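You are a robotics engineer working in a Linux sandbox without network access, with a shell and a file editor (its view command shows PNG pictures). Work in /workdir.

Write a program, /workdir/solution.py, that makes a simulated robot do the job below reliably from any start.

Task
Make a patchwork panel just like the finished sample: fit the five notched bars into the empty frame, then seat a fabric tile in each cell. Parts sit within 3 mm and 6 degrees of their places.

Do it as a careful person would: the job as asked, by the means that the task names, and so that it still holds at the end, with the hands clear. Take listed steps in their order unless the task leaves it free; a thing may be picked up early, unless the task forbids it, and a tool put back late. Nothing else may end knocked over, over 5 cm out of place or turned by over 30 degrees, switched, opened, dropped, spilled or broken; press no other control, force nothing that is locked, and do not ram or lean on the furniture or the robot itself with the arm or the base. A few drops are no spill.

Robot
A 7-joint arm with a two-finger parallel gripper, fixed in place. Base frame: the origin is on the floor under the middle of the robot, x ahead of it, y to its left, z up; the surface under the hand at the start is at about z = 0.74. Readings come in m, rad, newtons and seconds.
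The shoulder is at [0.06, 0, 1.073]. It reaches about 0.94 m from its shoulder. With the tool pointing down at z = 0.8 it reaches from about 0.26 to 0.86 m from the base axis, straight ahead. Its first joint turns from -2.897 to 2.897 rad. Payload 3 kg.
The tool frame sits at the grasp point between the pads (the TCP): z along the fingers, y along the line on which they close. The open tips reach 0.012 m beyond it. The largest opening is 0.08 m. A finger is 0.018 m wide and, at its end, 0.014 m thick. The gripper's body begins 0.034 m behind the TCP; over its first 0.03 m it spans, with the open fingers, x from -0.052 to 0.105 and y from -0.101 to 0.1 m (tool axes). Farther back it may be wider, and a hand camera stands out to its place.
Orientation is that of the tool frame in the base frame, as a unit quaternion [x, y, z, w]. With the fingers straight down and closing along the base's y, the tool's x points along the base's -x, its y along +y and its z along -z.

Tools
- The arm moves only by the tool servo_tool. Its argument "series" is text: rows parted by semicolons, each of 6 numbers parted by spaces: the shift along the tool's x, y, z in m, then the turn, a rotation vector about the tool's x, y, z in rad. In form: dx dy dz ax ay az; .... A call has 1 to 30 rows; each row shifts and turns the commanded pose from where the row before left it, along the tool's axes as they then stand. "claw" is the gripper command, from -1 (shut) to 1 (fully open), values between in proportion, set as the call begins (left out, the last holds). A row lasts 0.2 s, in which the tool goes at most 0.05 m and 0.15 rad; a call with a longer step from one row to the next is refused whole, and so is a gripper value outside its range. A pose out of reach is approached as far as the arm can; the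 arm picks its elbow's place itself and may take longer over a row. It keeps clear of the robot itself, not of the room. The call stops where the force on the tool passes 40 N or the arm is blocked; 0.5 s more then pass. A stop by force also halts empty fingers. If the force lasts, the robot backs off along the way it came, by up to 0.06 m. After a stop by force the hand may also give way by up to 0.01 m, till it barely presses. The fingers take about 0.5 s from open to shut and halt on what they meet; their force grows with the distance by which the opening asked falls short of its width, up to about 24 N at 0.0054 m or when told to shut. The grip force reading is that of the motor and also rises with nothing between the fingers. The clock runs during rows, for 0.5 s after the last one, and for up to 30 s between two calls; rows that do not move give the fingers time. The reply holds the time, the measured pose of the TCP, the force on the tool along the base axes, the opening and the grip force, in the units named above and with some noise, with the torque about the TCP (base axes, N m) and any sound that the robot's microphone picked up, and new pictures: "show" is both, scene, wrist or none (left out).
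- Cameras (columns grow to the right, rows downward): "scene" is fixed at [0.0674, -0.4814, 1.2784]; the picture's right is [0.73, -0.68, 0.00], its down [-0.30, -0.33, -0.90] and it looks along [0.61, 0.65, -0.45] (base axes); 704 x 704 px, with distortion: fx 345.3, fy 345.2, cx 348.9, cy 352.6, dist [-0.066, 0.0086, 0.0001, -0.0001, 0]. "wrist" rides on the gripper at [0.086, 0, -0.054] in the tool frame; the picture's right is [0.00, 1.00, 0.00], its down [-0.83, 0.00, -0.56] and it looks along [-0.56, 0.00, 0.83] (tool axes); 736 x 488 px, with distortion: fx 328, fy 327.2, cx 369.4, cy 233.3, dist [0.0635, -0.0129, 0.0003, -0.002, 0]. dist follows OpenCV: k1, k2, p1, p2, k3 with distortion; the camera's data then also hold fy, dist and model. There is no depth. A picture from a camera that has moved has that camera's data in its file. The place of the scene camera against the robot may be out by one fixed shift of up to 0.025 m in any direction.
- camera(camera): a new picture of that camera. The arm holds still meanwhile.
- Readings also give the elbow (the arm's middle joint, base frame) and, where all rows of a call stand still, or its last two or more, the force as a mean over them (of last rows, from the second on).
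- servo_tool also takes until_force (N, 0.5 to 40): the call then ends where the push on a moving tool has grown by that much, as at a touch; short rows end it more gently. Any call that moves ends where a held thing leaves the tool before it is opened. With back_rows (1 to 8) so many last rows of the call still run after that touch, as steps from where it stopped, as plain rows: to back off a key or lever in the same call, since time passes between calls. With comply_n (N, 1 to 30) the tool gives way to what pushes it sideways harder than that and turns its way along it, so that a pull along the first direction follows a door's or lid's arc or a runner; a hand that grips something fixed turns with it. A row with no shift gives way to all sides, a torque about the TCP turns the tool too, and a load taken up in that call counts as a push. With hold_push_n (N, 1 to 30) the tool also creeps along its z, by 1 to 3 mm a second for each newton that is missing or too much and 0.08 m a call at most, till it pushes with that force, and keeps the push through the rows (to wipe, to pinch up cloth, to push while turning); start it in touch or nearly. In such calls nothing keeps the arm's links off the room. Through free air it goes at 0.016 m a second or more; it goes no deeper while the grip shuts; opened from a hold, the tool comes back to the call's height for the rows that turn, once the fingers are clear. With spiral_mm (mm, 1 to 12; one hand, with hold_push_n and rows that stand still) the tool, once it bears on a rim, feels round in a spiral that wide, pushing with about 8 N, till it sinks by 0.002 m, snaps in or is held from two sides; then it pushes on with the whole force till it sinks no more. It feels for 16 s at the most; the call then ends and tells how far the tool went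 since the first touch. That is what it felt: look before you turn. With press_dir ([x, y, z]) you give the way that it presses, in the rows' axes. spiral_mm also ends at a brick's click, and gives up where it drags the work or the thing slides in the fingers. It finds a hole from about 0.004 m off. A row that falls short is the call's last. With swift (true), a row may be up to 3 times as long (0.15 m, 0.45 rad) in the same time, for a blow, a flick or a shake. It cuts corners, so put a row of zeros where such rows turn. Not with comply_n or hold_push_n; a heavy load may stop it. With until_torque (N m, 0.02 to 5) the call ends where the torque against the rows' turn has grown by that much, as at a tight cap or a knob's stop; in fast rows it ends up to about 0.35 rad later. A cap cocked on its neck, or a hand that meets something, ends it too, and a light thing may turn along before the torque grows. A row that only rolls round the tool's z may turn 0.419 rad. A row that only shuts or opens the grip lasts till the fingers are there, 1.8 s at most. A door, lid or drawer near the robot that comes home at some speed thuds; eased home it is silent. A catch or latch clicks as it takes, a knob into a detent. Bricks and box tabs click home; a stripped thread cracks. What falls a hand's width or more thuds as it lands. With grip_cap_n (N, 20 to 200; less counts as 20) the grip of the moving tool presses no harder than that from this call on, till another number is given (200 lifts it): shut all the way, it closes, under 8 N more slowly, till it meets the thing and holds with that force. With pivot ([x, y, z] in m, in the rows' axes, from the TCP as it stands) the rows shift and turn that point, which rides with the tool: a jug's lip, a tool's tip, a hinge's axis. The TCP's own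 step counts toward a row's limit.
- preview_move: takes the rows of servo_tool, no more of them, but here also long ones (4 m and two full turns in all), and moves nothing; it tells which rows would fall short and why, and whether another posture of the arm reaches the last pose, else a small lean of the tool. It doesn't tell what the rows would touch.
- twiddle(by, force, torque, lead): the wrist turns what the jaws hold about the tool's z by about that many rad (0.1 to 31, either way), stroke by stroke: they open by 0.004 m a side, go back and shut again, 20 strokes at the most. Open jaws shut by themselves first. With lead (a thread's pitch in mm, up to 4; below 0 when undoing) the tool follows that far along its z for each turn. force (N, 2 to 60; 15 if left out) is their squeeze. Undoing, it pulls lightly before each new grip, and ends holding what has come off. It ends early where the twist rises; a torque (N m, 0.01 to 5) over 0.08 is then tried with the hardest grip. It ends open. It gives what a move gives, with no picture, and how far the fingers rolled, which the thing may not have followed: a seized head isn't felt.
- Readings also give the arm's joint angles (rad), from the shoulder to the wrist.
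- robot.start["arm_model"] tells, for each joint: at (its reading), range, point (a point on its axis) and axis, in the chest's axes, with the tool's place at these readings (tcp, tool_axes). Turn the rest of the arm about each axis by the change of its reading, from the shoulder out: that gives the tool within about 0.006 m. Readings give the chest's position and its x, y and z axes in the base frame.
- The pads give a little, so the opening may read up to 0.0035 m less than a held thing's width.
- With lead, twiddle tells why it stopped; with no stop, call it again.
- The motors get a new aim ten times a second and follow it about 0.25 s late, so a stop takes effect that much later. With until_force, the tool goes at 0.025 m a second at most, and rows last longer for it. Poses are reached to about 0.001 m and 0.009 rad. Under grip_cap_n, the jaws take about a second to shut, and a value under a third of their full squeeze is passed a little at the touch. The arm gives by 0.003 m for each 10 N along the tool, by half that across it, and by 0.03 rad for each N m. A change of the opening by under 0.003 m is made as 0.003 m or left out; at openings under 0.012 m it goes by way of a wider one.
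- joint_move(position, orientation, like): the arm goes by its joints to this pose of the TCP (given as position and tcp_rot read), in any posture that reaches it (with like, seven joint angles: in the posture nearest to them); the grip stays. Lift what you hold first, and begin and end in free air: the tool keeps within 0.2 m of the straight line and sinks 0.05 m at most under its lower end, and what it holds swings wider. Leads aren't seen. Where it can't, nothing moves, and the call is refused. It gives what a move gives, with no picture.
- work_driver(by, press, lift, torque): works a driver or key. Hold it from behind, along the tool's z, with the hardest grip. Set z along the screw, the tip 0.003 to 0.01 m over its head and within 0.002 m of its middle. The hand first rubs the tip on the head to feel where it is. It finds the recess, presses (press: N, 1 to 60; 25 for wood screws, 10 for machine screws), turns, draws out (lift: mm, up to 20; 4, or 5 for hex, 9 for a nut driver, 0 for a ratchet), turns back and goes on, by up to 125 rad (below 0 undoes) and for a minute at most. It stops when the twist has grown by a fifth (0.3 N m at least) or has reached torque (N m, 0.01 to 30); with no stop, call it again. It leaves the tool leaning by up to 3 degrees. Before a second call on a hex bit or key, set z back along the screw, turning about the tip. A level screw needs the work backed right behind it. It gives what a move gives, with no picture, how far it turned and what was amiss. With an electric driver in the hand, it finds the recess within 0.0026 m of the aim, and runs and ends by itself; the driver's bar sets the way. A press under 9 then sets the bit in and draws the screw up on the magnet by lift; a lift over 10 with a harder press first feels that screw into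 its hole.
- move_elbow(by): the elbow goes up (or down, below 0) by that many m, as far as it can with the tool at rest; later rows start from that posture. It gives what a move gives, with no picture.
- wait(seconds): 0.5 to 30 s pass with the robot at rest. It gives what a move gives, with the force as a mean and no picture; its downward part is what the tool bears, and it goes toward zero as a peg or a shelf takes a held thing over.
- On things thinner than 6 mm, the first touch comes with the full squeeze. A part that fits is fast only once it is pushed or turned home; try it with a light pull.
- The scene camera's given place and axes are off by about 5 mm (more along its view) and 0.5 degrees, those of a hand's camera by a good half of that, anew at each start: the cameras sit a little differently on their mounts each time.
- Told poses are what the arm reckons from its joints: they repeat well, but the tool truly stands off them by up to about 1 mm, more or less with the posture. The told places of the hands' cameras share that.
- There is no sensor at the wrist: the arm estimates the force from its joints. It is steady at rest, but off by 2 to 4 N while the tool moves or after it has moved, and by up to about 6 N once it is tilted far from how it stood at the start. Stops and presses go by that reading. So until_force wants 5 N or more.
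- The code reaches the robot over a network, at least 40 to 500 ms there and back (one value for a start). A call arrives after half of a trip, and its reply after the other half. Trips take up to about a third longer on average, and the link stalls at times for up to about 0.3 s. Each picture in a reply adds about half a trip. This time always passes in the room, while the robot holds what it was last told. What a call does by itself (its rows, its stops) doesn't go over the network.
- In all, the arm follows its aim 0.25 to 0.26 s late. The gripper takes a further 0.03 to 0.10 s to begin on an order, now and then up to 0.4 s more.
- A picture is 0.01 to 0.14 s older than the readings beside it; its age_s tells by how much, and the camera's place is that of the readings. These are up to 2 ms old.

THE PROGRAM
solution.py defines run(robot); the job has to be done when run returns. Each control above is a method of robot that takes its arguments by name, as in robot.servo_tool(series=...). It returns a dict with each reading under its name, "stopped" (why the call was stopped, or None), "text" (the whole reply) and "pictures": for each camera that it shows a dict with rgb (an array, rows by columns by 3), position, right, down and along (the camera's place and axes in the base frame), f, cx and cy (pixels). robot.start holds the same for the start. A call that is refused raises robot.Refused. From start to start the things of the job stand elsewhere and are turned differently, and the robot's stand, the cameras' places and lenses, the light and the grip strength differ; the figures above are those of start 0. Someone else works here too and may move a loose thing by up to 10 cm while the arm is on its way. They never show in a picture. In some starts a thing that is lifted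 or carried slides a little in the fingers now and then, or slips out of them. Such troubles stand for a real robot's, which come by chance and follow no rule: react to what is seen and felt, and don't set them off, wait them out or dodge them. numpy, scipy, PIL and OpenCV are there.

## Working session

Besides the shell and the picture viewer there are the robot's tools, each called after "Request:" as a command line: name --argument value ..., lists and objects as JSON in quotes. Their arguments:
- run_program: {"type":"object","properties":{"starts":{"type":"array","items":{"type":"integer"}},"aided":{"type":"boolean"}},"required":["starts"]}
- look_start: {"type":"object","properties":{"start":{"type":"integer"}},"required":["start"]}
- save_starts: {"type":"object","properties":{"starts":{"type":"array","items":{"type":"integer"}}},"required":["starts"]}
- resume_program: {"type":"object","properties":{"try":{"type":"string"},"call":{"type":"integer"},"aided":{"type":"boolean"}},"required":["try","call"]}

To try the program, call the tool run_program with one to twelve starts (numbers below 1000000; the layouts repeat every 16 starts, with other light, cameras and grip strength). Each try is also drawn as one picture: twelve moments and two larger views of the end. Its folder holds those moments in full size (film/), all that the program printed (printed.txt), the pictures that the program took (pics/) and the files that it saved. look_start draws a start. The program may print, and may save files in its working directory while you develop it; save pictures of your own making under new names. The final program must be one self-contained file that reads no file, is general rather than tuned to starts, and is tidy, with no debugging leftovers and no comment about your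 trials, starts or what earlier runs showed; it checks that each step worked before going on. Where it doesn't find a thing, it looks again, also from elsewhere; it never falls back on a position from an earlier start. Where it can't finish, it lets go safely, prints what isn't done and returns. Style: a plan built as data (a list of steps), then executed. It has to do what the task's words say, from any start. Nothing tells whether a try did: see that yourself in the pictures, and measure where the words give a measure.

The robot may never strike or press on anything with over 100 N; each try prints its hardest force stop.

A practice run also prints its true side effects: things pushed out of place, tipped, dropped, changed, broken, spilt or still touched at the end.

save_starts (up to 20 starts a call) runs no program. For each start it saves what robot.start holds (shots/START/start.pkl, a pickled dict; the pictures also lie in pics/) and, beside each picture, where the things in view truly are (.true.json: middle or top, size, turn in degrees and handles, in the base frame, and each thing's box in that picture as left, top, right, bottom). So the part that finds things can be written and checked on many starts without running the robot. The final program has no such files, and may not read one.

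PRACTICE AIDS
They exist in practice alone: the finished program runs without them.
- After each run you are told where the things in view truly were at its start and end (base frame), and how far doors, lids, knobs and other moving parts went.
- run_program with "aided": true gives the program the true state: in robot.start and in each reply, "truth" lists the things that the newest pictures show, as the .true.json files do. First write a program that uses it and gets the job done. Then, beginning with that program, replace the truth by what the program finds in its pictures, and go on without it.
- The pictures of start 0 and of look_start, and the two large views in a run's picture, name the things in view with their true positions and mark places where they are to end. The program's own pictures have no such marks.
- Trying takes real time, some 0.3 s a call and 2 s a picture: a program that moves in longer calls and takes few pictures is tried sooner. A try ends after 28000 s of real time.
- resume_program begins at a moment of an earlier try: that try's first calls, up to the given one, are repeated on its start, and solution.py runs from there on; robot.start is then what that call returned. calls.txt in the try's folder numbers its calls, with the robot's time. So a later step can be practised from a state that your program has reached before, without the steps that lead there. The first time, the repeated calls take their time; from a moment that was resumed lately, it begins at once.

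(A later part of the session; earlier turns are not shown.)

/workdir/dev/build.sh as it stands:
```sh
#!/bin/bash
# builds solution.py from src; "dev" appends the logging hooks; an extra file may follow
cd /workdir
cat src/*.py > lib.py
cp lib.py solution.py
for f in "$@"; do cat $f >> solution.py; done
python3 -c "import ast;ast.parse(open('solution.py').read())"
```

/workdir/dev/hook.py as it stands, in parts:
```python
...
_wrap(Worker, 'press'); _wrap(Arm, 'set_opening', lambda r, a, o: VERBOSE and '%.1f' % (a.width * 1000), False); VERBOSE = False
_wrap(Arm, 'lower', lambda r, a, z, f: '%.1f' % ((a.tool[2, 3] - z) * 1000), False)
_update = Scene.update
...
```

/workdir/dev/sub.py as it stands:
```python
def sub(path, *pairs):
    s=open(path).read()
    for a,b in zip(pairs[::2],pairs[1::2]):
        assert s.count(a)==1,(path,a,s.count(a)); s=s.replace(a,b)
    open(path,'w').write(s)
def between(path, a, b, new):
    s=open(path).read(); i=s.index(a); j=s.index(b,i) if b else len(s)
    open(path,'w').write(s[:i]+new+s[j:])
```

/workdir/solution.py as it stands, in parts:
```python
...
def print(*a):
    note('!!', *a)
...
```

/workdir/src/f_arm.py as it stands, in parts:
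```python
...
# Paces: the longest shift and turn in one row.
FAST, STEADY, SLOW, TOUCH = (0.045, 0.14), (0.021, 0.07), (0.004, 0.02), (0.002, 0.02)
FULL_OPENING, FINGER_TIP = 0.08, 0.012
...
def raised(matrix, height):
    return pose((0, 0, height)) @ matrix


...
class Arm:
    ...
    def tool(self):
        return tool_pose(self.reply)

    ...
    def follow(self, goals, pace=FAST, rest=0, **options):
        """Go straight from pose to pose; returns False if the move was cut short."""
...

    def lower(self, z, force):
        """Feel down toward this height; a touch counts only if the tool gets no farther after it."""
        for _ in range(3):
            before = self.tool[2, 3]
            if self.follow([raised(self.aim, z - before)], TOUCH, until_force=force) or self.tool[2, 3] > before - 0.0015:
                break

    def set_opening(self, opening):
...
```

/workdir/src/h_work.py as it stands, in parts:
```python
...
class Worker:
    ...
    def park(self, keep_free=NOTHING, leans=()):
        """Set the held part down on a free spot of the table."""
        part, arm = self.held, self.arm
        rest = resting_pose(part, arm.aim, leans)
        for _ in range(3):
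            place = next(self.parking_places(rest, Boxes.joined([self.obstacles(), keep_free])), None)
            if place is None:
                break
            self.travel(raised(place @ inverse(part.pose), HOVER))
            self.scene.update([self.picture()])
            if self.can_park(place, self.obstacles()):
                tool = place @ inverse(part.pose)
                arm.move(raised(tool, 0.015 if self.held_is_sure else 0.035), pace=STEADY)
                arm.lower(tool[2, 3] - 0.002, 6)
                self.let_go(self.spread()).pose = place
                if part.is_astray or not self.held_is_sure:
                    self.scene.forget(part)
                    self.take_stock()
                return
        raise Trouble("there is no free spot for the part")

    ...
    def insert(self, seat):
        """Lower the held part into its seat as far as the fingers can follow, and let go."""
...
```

View /tmp/a.png

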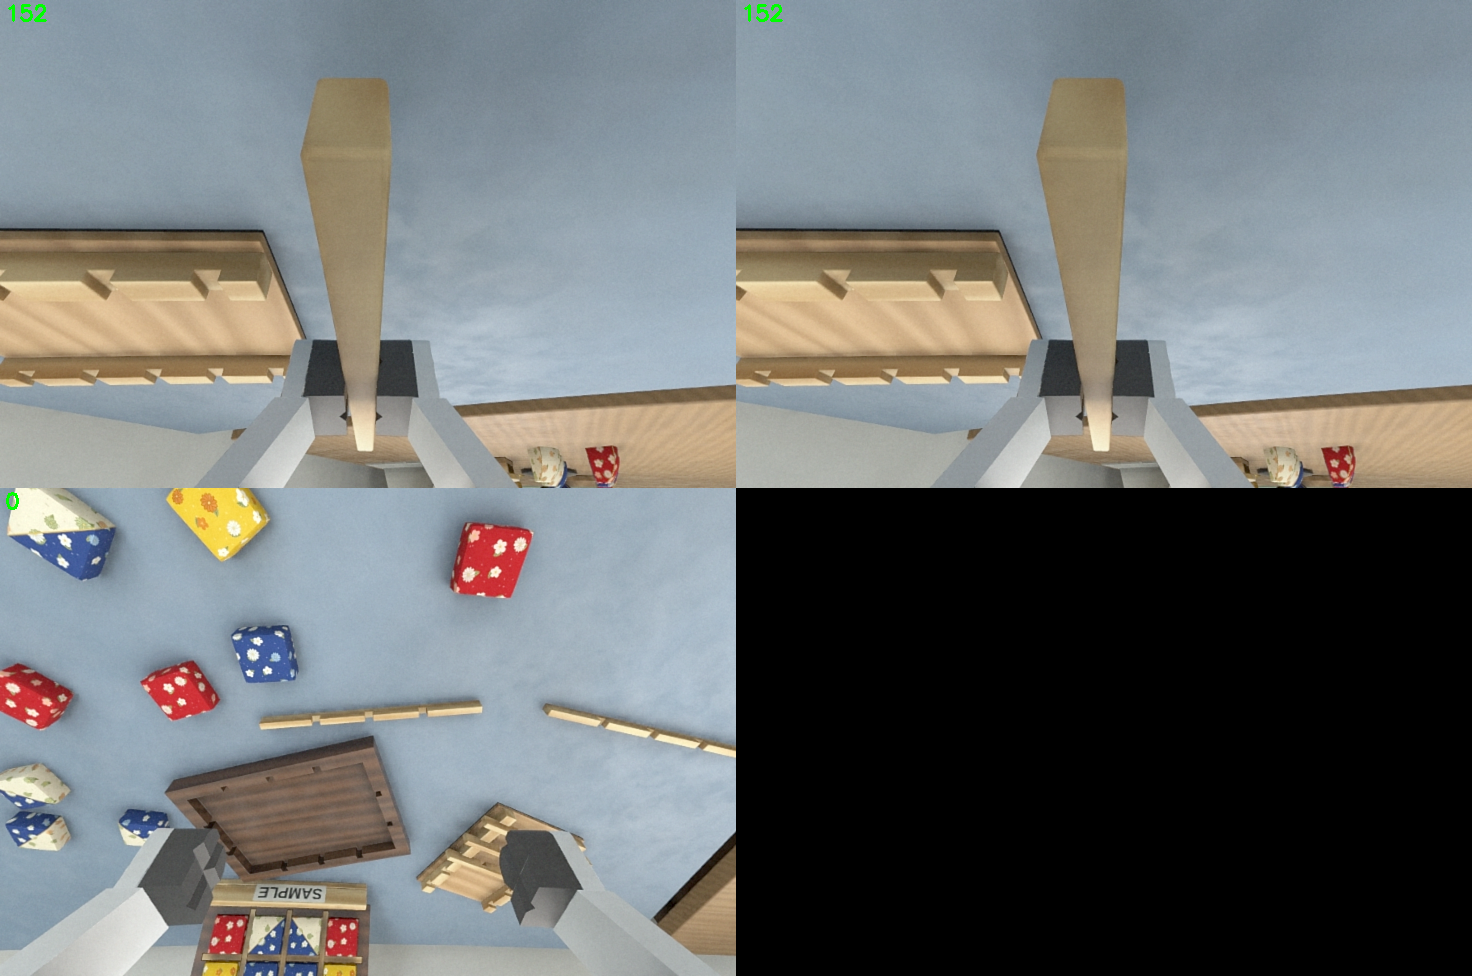

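```bash
cd /workdir && python3 - <<'E'
import sys; sys.path.insert(0,'dev')
from sub import *
sub('src/f_arm.py',
 "FAST, STEADY, SLOW, TOUCH = (0.045, 0.14), (0.021, 0.07), (0.004, 0.02), (0.002, 0.02)",
 "FAST, STEADY, SLOW, TOUCH, CREEP = (0.045, 0.14), (0.021, 0.07), (0.004, 0.02), (0.002, 0.02), (0.001, 0.02)",
 "def lower(self, z, force):", "def lower(self, z, force, pace=TOUCH):",
 """            if self.follow([raised(self.aim, z - before)], TOUCH, until_force=force) or self.tool[2, 3] > before - 0.0015:
                break
""", """            arrived = self.follow([raised(self.aim, z - before)], pace, until_force=force)
            if arrived or self.tool[2, 3] > before - 0.0015:
                break
""")
sub('src/h_work.py', "arm.lower(tool[2, 3] - 0.002, 6)", "arm.lower(tool[2, 3] - 0.002, 6, CREEP)")
sub('dev/hook.py', "lambda r, a, z, f: '%.1f'", "lambda r, a, z, *f: '%.1f'")
E
cat src/c_view.py src/d_fit.py
```

```text
# ------------------------------------------------------------------ pictures

OTHER, TABLE, DARK, WOOD, CREAM, RED, YELLOW, BLUE, HIDDEN = range(9)


def tool_pose(reply):
    return pose(reply["position"], Rotation.from_quat(reply["tcp_rot"]).as_matrix())


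def told_camera_pose(picture):
    axes = np.array([picture["right"], picture["down"], picture["along"]]).T
    return pose(picture["position"], Rotation.from_matrix(axes).as_matrix())


class Eye:
    """What is known about the hand camera: its mount and the table's tint in it."""

    def __init__(self, reply):
        self.told_mount = inverse(tool_pose(reply)) @ told_camera_pose(reply["pictures"]["wrist"])
        self.mount = self.told_mount.copy()
        self.tint = np.zeros(2)

    def learn_tint(self, views):
        """The commonest colour within reach of the arm is the table's."""
        spots = grid(np.arange(0.3, 0.9, 0.01), np.arange(-0.4, 0.4, 0.01), [TABLE_Z])
        tints = np.concatenate([view.sample(view.chroma(), spots[view.shows(spots)]) for view in views])
        counts, a, b = np.histogram2d(*tints.T, bins=100, range=[(-1, 1), (-1, 1)])
        i, j = np.unravel_index(cv2.GaussianBlur(counts, (0, 0), 1).argmax(), counts.shape)
        self.tint = np.median(tints[np.hypot(*(tints - (a[i] + 0.01, b[j] + 0.01)).T) < 0.08], axis=0)


class View:
    """A picture of the hand camera with the pose that it was taken from."""

    def __init__(self, reply, eye):
        self.picture, self.eye = reply["pictures"]["wrist"], eye
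        self.tool = told_camera_pose(self.picture) @ inverse(eye.told_mount)
        self.fingers = Boxes.joined([finger_boxes(reply["gripper_width"]), HAND.chosen([0])]).grown(0.0015)
        self.image = cv2.GaussianBlur(np.asarray(self.picture["rgb"], np.float32), (0, 0), 0.7)
        self._materials = None

    @property
    def camera(self):
        return self.tool @ self.eye.mount

    def project(self, points):
        local = apply(inverse(self.camera), points)
        depth = np.maximum(local[..., 2], 1e-4)
        x, y = local[..., 0] / depth, local[..., 1] / depth
        k1, k2, p1, p2, k3 = self.picture.get("dist", np.zeros(5))
        r2 = np.minimum(x * x + y * y, 2.5)
        radial = 1 + r2 * (k1 + r2 * (k2 + r2 * k3))
        xy = np.clip(x * y, -2, 2)
        u = x * radial + 2 * p1 * xy + p2 * (r2 + 2 * np.minimum(x * x, 2.5))
        v = y * radial + 2 * p2 * xy + p1 * (r2 + 2 * np.minimum(y * y, 2.5))
        return np.stack([self.picture["f"] * u + self.picture["cx"],
                         self.picture.get("fy", self.picture["f"]) * v + self.picture["cy"]], -1)

    def shows(self, points, screens=NOTHING, border=3):
        """Which points are in the picture and hidden neither by the fingers nor by the screens."""
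        pixels = self.project(points)
        seen = ((pixels > border) & (pixels < np.array(self.image.shape[1::-1]) - 1 - border)).all(1)
        blocks = Boxes.joined([self.fingers.moved(self.tool), screens])
        seen[seen] = ~blocks.hide(self.camera[:3, 3], points[seen])
        return seen

    def sample(self, image, points):
        pixels = np.rint(self.project(points)).astype(int)
        return image[np.clip(pixels[..., 1], 0, image.shape[0] - 1), np.clip(pixels[..., 0], 0, image.shape[1] - 1)]

    def chroma(self):
        """log(red / green) and log(blue / green): these hardly change with the shade."""
        logs = np.log(cv2.GaussianBlur(self.image, (0, 0), 0.8) + 8)
        return logs[..., ::2] - logs[..., 1:2]

    def materials(self, screens):
        """For each pixel its material; HIDDEN at the border, the fingers and the screens."""
        if self._materials is None:
            a, b = np.moveaxis(self.chroma() - self.eye.tint, 2, 0)
            warmth, pink, glaring = a - b, a + b, self.image[..., 1] > 210
            rules = {RED: (a > 0.75) & (b > -0.55), YELLOW: b < np.where(glaring, -0.65, -0.95), BLUE: warmth < -0.3,
                     TABLE: (abs(warmth) < 0.16) & (abs(pink) < 0.14), DARK: (warmth > 0.2) & (pink > -0.02) & ~glaring,
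                     WOOD: warmth > 0.56, CREAM: (warmth > 0.3) | glaring}
            self._materials = np.select(list(rules.values()), list(rules), OTHER).astype(np.uint8)
        result, camera = self._materials.copy(), self.camera
        result[[0, -1]] = result[:, [0, -1]] = HIDDEN
        for points in Boxes.joined([self.fingers.moved(self.tool), screens]).lattice(9):
            local = apply(inverse(camera), points)
            points = points[np.hypot(local[:, 0], local[:, 1]) < 3 * local[:, 2]]
            if len(points):
                cv2.fillConvexPoly(result, cv2.convexHull(np.int32(np.rint(self.project(points)))), HIDDEN)
        return result

    def faces(self, points):
        """Which points of the table lie near enough and steeply enough below the camera."""
        offset = self.camera[:3, 3] - points
        return np.hypot(offset[..., 0], offset[..., 1]) < 1.25 * offset[..., 2]


# ------------------------------------------------------------ fitting shapes

# How far a pose may be off: shifts along, then turns about the body's x, y, z.
ON_TABLE = np.array([0.01, 0.01, 1e-5, 1e-5, 1e-5, 0.2])
NEAR_TABLE = np.array([0.01, 0.01, 0.001, 0.004, 0.004, 0.2])
ANYWHERE = np.array([0.01, 0.01, 0.005, 0.03, 0.03, 0.2])
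PROFILE_STEP = 0.5


def visible_edges(body, view, screens):
    """The body's edge samples that show in the view: their weights, pixels and
    directions there, and how far they move across these as the body moves."""
    shape, matrix = body.shape, body.pose_in(view)
    ray = unit(apply(inverse(matrix), view.camera[:3, 3]) - shape.point)
    first, second = (ray * shape.first).sum(1), (ray * shape.second).sum(1)
    outline = (first > 0) != (second > 0)
    crease = (np.minimum(first, second) > 0.2) & (not shape.outline_only)
    middle, grazing = unit(shape.first + shape.second), unit(np.cross(shape.tangent, ray))
    grazing *= np.sign((grazing * middle).sum(1))[:, None]
    local = shape.point + shape.rounding * (np.where(outline[:, None], grazing, middle) - shape.first - shape.second)
    blocks = Boxes.joined([screens.grown(-0.0004), shape.boxes.moved(matrix).grown(-0.0004 - shape.rounding / 2)])
    used = (outline | crease) & (abs((ray * shape.tangent).sum(1)) < 0.96)
    front, back = np.where(first[:, None] > 0, (shape.first, shape.second), (shape.second, shape.first))
    on_face = shape.point + 0.0015 * unit(front * (front * back).sum(1, keepdims=True) - back)
    for points in (local, on_face):
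        used[used] = view.shows(apply(matrix, points[used]), blocks)
    local = local[used]
    pixels = view.project(apply(matrix, local))
    slopes = np.stack([view.project(apply(matrix, local + 1e-5 * axis)) - pixels for axis in np.eye(3)], 2) / 1e-5
    along = unit(np.einsum("nij,nj->ni", slopes, shape.tangent[used]))
    shift = np.einsum("ni,nij->nj", along[:, ::-1] * (-1, 1), slopes)
    return shape.weight[used], pixels, along, np.c_[shift, np.cross(local, shift)]


def contrast_across(view, pixels, along, offsets):
    if not len(pixels):
        return np.zeros((0, len(offsets)))
    line = pixels[:, None] + offsets[:, None] * along[:, None, ::-1] * (-1, 1)
    profile = sum(cv2.remap(view.image, np.float32(line + side * along[:, None]), None, cv2.INTER_LINEAR,
                            borderMode=cv2.BORDER_REPLICATE) for side in (-1.5, 0, 1.5)) / 3
    brightness = np.linalg.norm(profile.mean(1), axis=1)[:, None] + 40
    return np.linalg.norm(np.gradient(profile, PROFILE_STEP, axis=1), axis=2) / brightness


class Trace:
    """A body's edges in some views, with the contrast found across each of them."""

    def __init__(self, body, views, screens, reach):
        weights, pixels, along, jacobians = zip(*(visible_edges(body, view, screens) for view in views))
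        self.weight, self.jacobian = np.concatenate(weights), np.concatenate(jacobians)
        count = int(np.ceil(reach(self.jacobian) / PROFILE_STEP)) + 2
        self.offsets = PROFILE_STEP * np.arange(-count, count + 1)
        self.contrast = np.concatenate([contrast_across(*edges, self.offsets) for edges in zip(views, pixels, along)])

    def nearest_edges(self):
        """For each sample: the offset of the likeliest edge in pixels, and whether there is one."""
        before, here, after = self.contrast[:, :-2], self.contrast[:, 1:-1], self.contrast[:, 2:]
        offsets = self.offsets[1:-1]
        score = np.where((here > before) & (here >= after), here, 0) * np.exp(-(offsets / offsets[-1]) ** 2)
        rows, best = np.arange(len(score)), score.argmax(1)
        a, b, c = before[rows, best], here[rows, best], after[rows, best]
        found = (score[rows, best] > 0) & (b > 0.018)
        return offsets[best] + PROFILE_STEP * np.where(found, (a - c) / np.minimum(a - 2 * b + c, -1e-9) / 2, 0), found


def search_once(body, views, screens, spans):
    """Move the body to the pose within the spans (a twist) whose edges meet the most contrast.

    The range is cut in three along each axis, again and again, keeping the
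    pieces that could still hold the best pose.  Returns the evidence for it.
    """
    trace = Trace(body, views, screens, lambda jacobian: min(80, np.max(abs(jacobian) @ spans, initial=1)))
    if len(trace.weight) < 12:
        return 0.0
    some = slice(None, None, 1 + len(trace.weight) // 300)
    jacobian = trace.jacobian[some] / PROFILE_STEP
    evidence = (trace.contrast / (trace.contrast + 0.12) - 0.17)[some] * trace.weight[some, None]
    twists, rows, middle = np.zeros((1, 6)), np.arange(len(jacobian)), len(trace.offsets) // 2
    while True:
        cut = abs(jacobian).max(0) * spans > 1
        spans = np.where(cut, spans / 3, 0)
        twists = (twists[:, None] + 2 * spans * grid(*((0, -1, 1) if axis else [0] for axis in cut))).reshape(-1, 6)
        radii, bound = np.int32(abs(jacobian) @ spans), evidence.copy()
        for radius in np.unique(radii):
            bound[radii == radius] = cv2.dilate(evidence[radii == radius], np.ones((1, 2 * radius + 1), np.uint8))
        votes = bound[rows, np.clip(np.rint(twists @ jacobian.T).astype(int) + middle, 0, 2 * middle)].sum(1)
        twists = twists[np.argsort(-votes, kind="stable")[:200]]
        if not cut.any():
            body.pose = body.pose @ twist_pose(twists[0])
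            return votes.max() * some.step


def search_pose(body, views, screens, spans):
    """Search widely, then closely, since the edges' motion is only taken as linear."""
    search_once(body, views, screens, spans)
    return search_once(body, views, screens, 0.25 * spans)


def refine_pose(body, views, screens, leeway):
    """Fit the body's edges to the picture; returns the share of them that were found in place."""
    start = body.pose
    for pixels in (4, 3, 2, 2):
        trace = Trace(body, views, screens, lambda _: pixels)
        offsets, found = trace.nearest_edges()
        if found.sum() < 12:
            body.pose = start
            return 0.0
        jacobian, offsets = trace.jacobian[found], offsets[found]
        drift, twist, stiffness = pose_twist(inverse(start) @ body.pose), np.zeros(6), np.diag(4 / leeway ** 2)
        for scale in np.geomspace(pixels / 2, pixels / 5, 6):
            weighted = jacobian.T / (1 + ((offsets - jacobian @ twist) / scale) ** 2)
            twist = np.linalg.solve(weighted @ jacobian + stiffness, weighted @ offsets - stiffness @ drift)
        body.pose = body.pose @ twist_pose(twist)
    return np.sum(abs(offsets - jacobian @ twist) < 1) / len(found)


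def fit_pose(body, view, screens, leeway=ON_TABLE, shift=0.006, turn=0.05):
    """Search over the table's plane, then refine; returns the share of edges found in place."""
    search_pose(body, [view], screens, np.array([shift, shift, 0, 0, 0, turn]))
    return refine_pose(body, [view], screens, leeway)


def calibrate_mount(eye, frame, views, screens):
    """Find the camera's mount and the frame's pose on which views from several sides agree."""
    def unpack(x):
        return eye.told_mount @ twist_pose(x[:6]), flat_pose(x[6], x[7], TABLE_Z, x[8])

    def errors(x):
        mount, place = unpack(x)
        misfits = [pose_twist(inverse(place) @ tool @ mount @ seen) / np.repeat([0.0004, 0.002], 3)
                   for tool, seen in sightings]
        return np.concatenate([*misfits, x[:6] / np.repeat([0.004, 0.006], 3)])

    for shift, turn in ((0.02, 0.04), (0.01, 0.03), (0.003, 0.01)):
        sightings = []
        for view in views:
            seen = Body(frame.kind, frame.pose)
            search_pose(seen, [view], screens, np.array([shift, shift, 0.7 * shift, 0, 0, turn]))
            if refine_pose(seen, [view], screens, ANYWHERE) > 0.75:
                sightings.append((view.tool, inverse(view.camera) @ seen.pose))
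        if sightings:
            guess = np.r_[np.zeros(6), frame.xy, yaw_of(frame.pose)]
            eye.mount, frame.pose = unpack(least_squares(errors, guess, x_scale=0.001, loss="soft_l1").x)
    if len(sightings) < max(4, 0.7 * len(views)):
        raise Trouble("the views of the frame do not agree")
```

```bash
cd /workdir && cat src/e_find.py src/e_stray.py; cat src/*.py | awk 'length>120' | wc -l
```

```text
# ------------------------------------------------------------ finding things

def likeness(*materials, partly=()):
    """For each material, how much it speaks for a probe's being in the right place."""
    scores = np.zeros(HIDDEN + 1)
    scores[list(partly)], scores[list(materials)], scores[HIDDEN] = 0.6, 1.0, 0.55
    return scores


def outline_points(length, width, z, count):
    share = np.linspace(-0.5, 0.5, count)
    return np.r_[grid(share * length, (-width / 2, width / 2), z), grid((-length / 2, length / 2), share[1:-1] * width, z)]


class Template:
    """Groups of probe points on and around a thing, each with the materials that it should show."""

    def __init__(self, groups, yaws, step, seeds, accept, leeway=ON_TABLE):
        self.yaws, self.step, self.seeds, self.accept, self.leeway = yaws, step, seeds, accept, leeway
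        self.points = np.concatenate([points for points, _ in groups])
        self.likeness = np.concatenate([np.tile(scores, (len(points), 1)) for points, scores in groups])
        self.weights = np.concatenate([np.full(len(points), 1 / len(points)) for points, _ in groups])

    def scores(self, view, materials, places, stride=1):
        """How well the thing would fit the picture at each place (x, y, yaw), from 0 to 1."""
        x, y, z = self.points[::stride].T
        c, s = np.cos(places[:, 2:]), np.sin(places[:, 2:])
        points = np.stack(np.broadcast_arrays(places[:, :1] + c * x - s * y, places[:, 1:2] + s * x + c * y, TABLE_Z + z), -1)
        matches = self.likeness[::stride][np.arange(len(x)), view.sample(materials, points)]
        return matches @ self.weights[::stride] / self.weights[::stride].sum()

    def best_place(self, view, screens):
        """The best score in this view, with its pose."""
        materials = view.materials(screens)
        spots = grid(np.arange(0.15, 1.05, self.step), np.arange(-0.8, 0.8, self.step), [TABLE_Z + self.points[0, 2]])
        spots = spots[view.faces(spots) | (self.seeds is None)]
        spots = spots[np.isin(view.sample(materials, spots), self.seeds or range(HIDDEN))]
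        if not len(spots):
            return 0.0, np.eye(4)
        places = np.c_[np.repeat(spots[:, :2], len(self.yaws), 0), np.tile(self.yaws, len(spots))]
        for stride, keep in ((13, 3000), (1, 1)):
            scores = np.concatenate([self.scores(view, materials, part, stride)
                                     for part in np.array_split(places, 1 + len(places) // 20000)])
            places = places[np.argsort(-scores)[:keep]]
        places = places + grid(*[np.linspace(-1, 1, 9)] * 3) * (self.step, self.step, self.yaws[1] - self.yaws[0])
        scores = self.scores(view, materials, places)
        x, y, yaw = places[scores > scores.max() - 0.004].mean(0)
        return scores.max(), flat_pose(x, y, TABLE_Z, yaw)


def cell_pose(column, row):
    """A tile's place, seen from the frame."""
    return flat_pose((column - (COLUMNS - 1) / 2) * PITCH, (row - (ROWS - 1) / 2) * PITCH, FRAME_FLOOR)


def make_templates():
    bare, dark, wood = likeness(TABLE), likeness(DARK, partly=[WOOD, CREAM]), likeness(WOOD, partly=[DARK, CREAM])
    fabric, solid = likeness(RED, YELLOW, BLUE, CREAM, partly=[WOOD, DARK, OTHER]), likeness(*range(DARK, HIDDEN))
    half_turn, across = np.radians(np.arange(-90, 90, 6)), np.linspace(-0.5, 0.5, 5)
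    rim = outline_points(FRAME_LENGTH - 0.014, FRAME_WIDTH - 0.014, [FRAME_HEIGHT], 14)
    cells = np.concatenate([apply(cell_pose(*cell), grid((-0.012, 0.012), (-0.012, 0.012), [TILE_BROW]))
                            for cell in grid(range(COLUMNS), range(ROWS))])
    templates = {
        "easel": Template([(apply(PANEL_ON_EASEL, cells), fabric), (apply(PANEL_ON_EASEL, rim[rim[:, 1] > -0.08]), dark),
                           (grid([0.008], np.linspace(-0.11, 0.11, 12), [0.035]), wood),
                           (apply(PANEL_ON_EASEL, grid(lattice_lines(COLUMNS), across * 0.1, [FRAME_HEIGHT])), wood)],
                          np.radians(np.arange(-60, 61, 6)), 0.012, None, 0.8, ANYWHERE / 2),
        "frame": Template([(cells, solid), (rim, dark),
                           (outline_points(FRAME_LENGTH + 0.04, FRAME_WIDTH + 0.04, [0.012], 12), bare)],
                          half_turn, 0.01, list(range(DARK, HIDDEN)), 0.83, NEAR_TABLE),
        "rack": Template([(grid(across * 0.1, across * 0.15, [RACK_PLATE]), wood),
                          (outline_points(RACK_WIDTH - 0.008, RACK_LENGTH - 0.008, [RACK_PLATE], 12), wood),
                          (outline_points(RACK_WIDTH + 0.03, RACK_LENGTH + 0.03, [0.01], 12), bare)],
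                         half_turn, 0.008, [WOOD, DARK], 0.8),
        "red": Template([(outline_points(0.043, 0.043, (0.002, 0.02), 4), fabric),
                         (grid(across * 0.03, across * 0.03, [TILE_BROW]), fabric),
                         (outline_points(0.078, 0.078, [0.012], 6), bare)],
                        np.radians(np.arange(-45, 45, 10)), 0.005, [RED, YELLOW, BLUE, CREAM], 0.8)}
    for kind, length in BAR_LENGTH.items():
        along = np.linspace(-0.48, 0.48, 20) * length
        ends = grid((-1, 1), (-1, 0, 1), [1]) * (length / 2, 0.002, 0.006)
        templates[kind] = Template([(grid(along, [0], (0.004, 0.007)), wood), (ends * (0.95, 1, 1), wood),
                                    (grid(along, (-0.018, 0.018), [0.007]), bare), (ends * (1.15, 1, 1), bare)],
                                   np.radians(np.arange(-90, 90, 2.5)), 0.004, [WOOD], 0.8, NEAR_TABLE)
    return {**dict.fromkeys(TILE_KINDS, templates["red"]), **templates}


TEMPLATES = make_templates()


def read_tile(matrix, views, screens=NOTHING):
    """The kind of the tile at this pose and the pose turned to suit it, or (None, pose)."""
    spots = grid(*[np.linspace(-0.019, 0.019, 10)] * 2, [TILE_BROW + 0.001])
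    seen = np.array([view.sample(view.materials(screens), apply(matrix, spots)) for view in views])
    visible = (seen != HIDDEN).sum(0)
    if (visible > 0).mean() < 0.7:
        return None, matrix
    spots, seen, visible = spots[visible > 0], seen[:, visible > 0], visible[visible > 0]
    red, yellow, blue, pale = (np.isin(seen, materials).sum(0) / visible
                               for materials in (RED, YELLOW, BLUE, (CREAM, WOOD, DARK, OTHER)))
    scores = [(share.mean(), kind, 0) for share, kind in zip((red, yellow, blue), TILE_KINDS)]
    for turns in range(4):
        side = spots @ flat_pose(0, 0, 0, turns * QUARTER)[:3, :3] @ (1, 1, 0)
        scores.append((min(blue[side > 0.002].mean(), pale[side < -0.002].mean()), "two-colour", turns))
    score, kind, turns = max(scores)
    return (kind if score > 0.5 else None), matrix @ flat_pose(0, 0, 0, turns * QUARTER)


def looks_right(body, view, screens):
    """Edges alone do not tell one tile from another, nor a bar from one that lies a notch farther on."""
    if body.kind in TILE_KINDS:
        kind, matrix = read_tile(body.pose, [view])
        return kind == body.kind and np.allclose(matrix, body.pose)
    if not body.is_bar:
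        return True
    along = np.arange(-0.16, 0.16, 0.001)
    lines = apply(body.pose, grid((-0.016, 0, 0.016), along, [0.7 * BAR_HEIGHT])[:, [1, 0, 2]])
    left, middle, right = view.sample(view.materials(screens), lines).reshape(3, -1)
    beyond, strip = abs(along) - body.size[0] / 2, (middle == WOOD) & (left == TABLE) & (right == TABLE)
    return np.sum(middle[beyond < -0.002] == TABLE) < 6 and np.sum(strip[abs(beyond - 0.025) < 0.01]) < 12


def bounds_of(bodies):
    """Few boxes that cover the bodies, to screen them off in a picture."""
    groups = []
    for body in bodies:
        boxes = body.shape.boxes
        if body.kind != "easel":
            corners = boxes.lattice().reshape(-1, 3)
            boxes = Boxes.spanning(np.c_[corners.min(0), corners.max(0)])
        groups.append(boxes.moved(body.pose).grown(0.002))
    return Boxes.joined(groups)


# -------------------------------------------------------- parts that have fallen

LEAST_POINTS = 150


def relief(views, spot):
    """Points on what stands round the spot, found by sweeping a plane upward.

    The first view is the middle one; of two opposite views the better match
    counts, since a point may be hidden from one of them.
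    """
    def picture(view, points):
        pixels = np.float32(view.project(points)).reshape(len(steps), len(steps), 2)
        return cv2.remap(np.log(view.image + 20), pixels, None, cv2.INTER_LINEAR)

    def on_rays(heights):
        return ground + (eye - ground) * np.reshape(heights, (-1, 1)) / (eye[2] - TABLE_Z)

    steps, heights = np.arange(-0.18, 0.18, 0.0012), np.arange(0, 0.085, 0.0015)
    ground, eye = grid(spot[0] + steps, spot[1] + steps, [TABLE_Z]), views[0].camera[:3, 3]
    reference, costs = picture(views[0], ground), []
    for height in heights:
        differences = [picture(view, on_rays(height)) - reference for view in views[1:]]
        errors = [cv2.blur(abs(change - 0.7 * cv2.blur(change, (9, 9))).sum(2), (5, 5)) for change in differences]
        costs.append((np.minimum(errors[0], errors[2]) + np.minimum(errors[1], errors[3])).ravel())
    costs = np.array(costs)
    best, materials = costs.argmin(0), views[0].sample(views[0].materials(NOTHING), ground)
    rival = np.where(abs(heights[:, None] - heights[best]) > 0.007, costs, np.inf).min(0)
    sure = (costs.min(0) < 0.7 * rival) & (materials != TABLE) & (materials != HIDDEN)
    return on_rays(heights[best])[sure]


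def bar_guesses(bar, points):
    """Poses for the bar's middle on the line that runs through the most points, at any roll."""
    length, random = bar.size[0], np.random.default_rng(0)
    lines = [np.linalg.norm(np.cross(points - a, unit(b - a)), axis=1) < 0.008 for a, b in random.choice(points, (300, 2))]
    points = points[max(lines, key=lambda line: line.sum() * (not line.all()))]
    middle = points.mean(0)
    along = np.linalg.svd(points - middle, full_matrices=False)[2][0]
    across = unit(np.cross(UP, along))
    low, high = np.percentile((points - middle) @ along, (0.5, 99.5))
    places = [(low + high) / 2] if abs(high - low - length) < 0.02 else [low + length / 2, high - length / 2]
    return [pose(middle + place * along - 0.004 * UP, np.c_[along, across, np.cross(along, across)]) @ rolled(roll)
            for place in places for roll in np.radians(range(0, 360, 30))]


def tile_guesses(tile, points, eye):
    """Poses for the tile's middle that lay its surface through the densest clump of points, top toward the eye."""
    block, points = Boxes.spanning(np.outer(tile.size, (-0.5, 0.5))), points[::1 + len(points) // 1000]
    points = points[max((np.linalg.norm(points - point, axis=1) < 0.045 for point in points), key=np.sum)]
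    found, kept = [], []
    for turn in Rotation.from_euler("ZY", grid(range(0, 360, 30), (10, 50, 80)), degrees=True).as_matrix():
        start = pose(np.median(points, 0) - 0.6 * UP * (abs(turn[2]) @ block.half[0]), turn)
        fit = least_squares(lambda twist: block.moved(start @ twist_pose(twist)).distances(points), np.zeros(6),
                            x_scale=np.repeat((0.01, 0.3), 3), loss="cauchy", f_scale=0.0015, max_nfev=25)
        found.append((fit.cost, start @ twist_pose(fit.x)))
    for _, matrix in sorted(found, key=lambda item: item[0]):
        if all(abs(block.moved(other).distances(block.moved(matrix).lattice()[0])).max() > 0.004 for other in kept):
            kept.append(matrix if apply(inverse(matrix), eye)[2] > 0 else matrix @ rolled(np.pi))
    return kept[:8]


def locate(kind, points, views, screens):
    """A part of this kind that explains the points and the pictures, however it lies, or None."""
    points = points[(screens.distances(points) > 0.005) & (points[:, 2] > TABLE_Z + 0.004)]
    if len(points) < LEAST_POINTS:
        return None
    part, rated = Body(kind, np.eye(4)), []
    spans = np.array([0.015, 0.004, 0.004, 0.25, 0.03, 0.03] if part.is_bar else [0.003] * 3 + [0.07] * 3)
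    for guess in bar_guesses(part, points) if part.is_bar else tile_guesses(part, points, views[0].camera[:3, 3]):
        part.pose = guess @ inverse(part.middle)
        evidence = search_pose(part, views, screens, spans)
        share, explained = refine_pose(part, views, screens, spans), np.sum(boxes_of([part]).distances(points) < 0.004)
        if evidence > 0 and share > 0.65 and explained > LEAST_POINTS:
            rated.append((explained * share ** 3 * evidence ** 0.6, part.pose))
    if not rated:
        return None
    part.pose = max(rated, key=lambda item: item[0])[1]
    if not part.is_bar:
        top, part.pose = read_tile(part.pose, views)
        part.kind = top or kind
        if not top:
            part.pose = part.pose @ part.middle @ rolled(np.pi) @ inverse(part.middle)
    return part


16
```

```bash
cd /workdir && awk 'length>120 {print FILENAME":"FNR": "$0}' src/*.py; dev/build.sh; python3 - <<'E'
import ast,re,collections
s=open('solution.py').read(); t=ast.parse(s)
names=collections.Counter(re.findall(r'[A-Za-z_]\w*',s))
defs=set()
for n in ast.walk(t):
    if isinstance(n,(ast.FunctionDef,ast.ClassDef)): defs.add(n.name)
    if isinstance(n,ast.Name) and isinstance(n.ctx,ast.Store): defs.add(n.id)
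    if isinstance(n,ast.Attribute) and isinstance(n.ctx,ast.Store): defs.add(n.attr)
    if isinstance(n,ast.arg): defs.add(n.arg)
print([d for d in defs if names[d]<2])
# unused locals
for f in ast.walk(t):
    if isinstance(f,ast.FunctionDef):
        st={n.id for n in ast.walk(f) if isinstance(n,ast.Name) and isinstance(n.ctx,ast.Store)}|{a.arg for a in f.args.args}
        ld={n.id for n in ast.walk(f) if isinstance(n,ast.Name) and isinstance(n.ctx,ast.Load)}
        u=st-ld-{'_','self'}
        if u: print(f.name,u)
E
```

```text
src/b_shapes.py:92:     return Shape(Boxes.spanning([(-side, side, -side, side, TILE_FOOT, low), (-0.018, 0.018, -0.018, 0.018, 0, TILE_HEIGHT)]),
src/b_shapes.py:171:         return np.array((BAR_LENGTH[self.kind], BAR_WIDTH, BAR_HEIGHT) if self.is_bar else (TILE_SIDE, TILE_SIDE, TILE_HEIGHT))
src/e_find.py:12:     return np.r_[grid(share * length, (-width / 2, width / 2), z), grid((-length / 2, length / 2), share[1:-1] * width, z)]
src/e_find.py:28:         points = np.stack(np.broadcast_arrays(places[:, :1] + c * x - s * y, places[:, 1:2] + s * x + c * y, TABLE_Z + z), -1)
src/e_find.py:64:         "easel": Template([(apply(PANEL_ON_EASEL, cells), fabric), (apply(PANEL_ON_EASEL, rim[rim[:, 1] > -0.08]), dark),
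src/e_stray.py:36:     lines = [np.linalg.norm(np.cross(points - a, unit(b - a)), axis=1) < 0.008 for a, b in random.choice(points, (300, 2))]
src/e_table.py:49:                                           np.linalg.norm(part.xy - rack.xy) < RACK_LENGTH / 2 for rack in self.all_of("rack"))
src/e_table.py:115:                 share = fit_pose(body, view, others, template.leeway, max(template.step, 0.008), template.yaws[1] - template.yaws[0])
src/e_table.py:130:         if any(body.is_bar and not body.held and np.linalg.norm(body.xy - seat[:2, 3]) < RACK_PITCH / 2 for body in self.bodies):
src/g_grips.py:82:                clearance([tool, raised(tool, 0.025)], Boxes.joined([hand_boxes(grip.opening), between]), obstacles) - 0.0015]
src/g_grips.py:94:         lack = -np.minimum([bite - 0.28 * size[2], spare_reach(part.pose @ grip.before) - SPARE_REACH, when_level - 0.007], 0).sum()
src/h_work.py:116:         shifts = [pose(shift) for shift in np.array([(0, 0, 0), (1, 0, 0), (0, 1, 0), (-1, 0, 0), (0, -1, 0)]) * BASELINE]
src/h_work.py:234:                   for x, y, turn in grid(np.arange(0.36, 0.8, 0.025), np.arange(-0.42, 0.43, 0.025), np.radians(range(0, 360, 30)))
src/h_work.py:340:                 options.append(([body for body in loose if boxes_of([body]).gaps(space).min() < 0.002], grip, cradle, space))
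src/h_work.py:358:             arm.move(arm.aim @ self.held.pose @ twist_pose(gain * step) @ inverse(self.held.pose), pace=SLOW, until_force=10)
src/h_work.py:386:             circle = [arm.aim @ pose((0.002 * np.cos(angle), 0.002 * np.sin(angle), 0)) for angle in np.arange(0, 12.6, 0.7)]
[]
```

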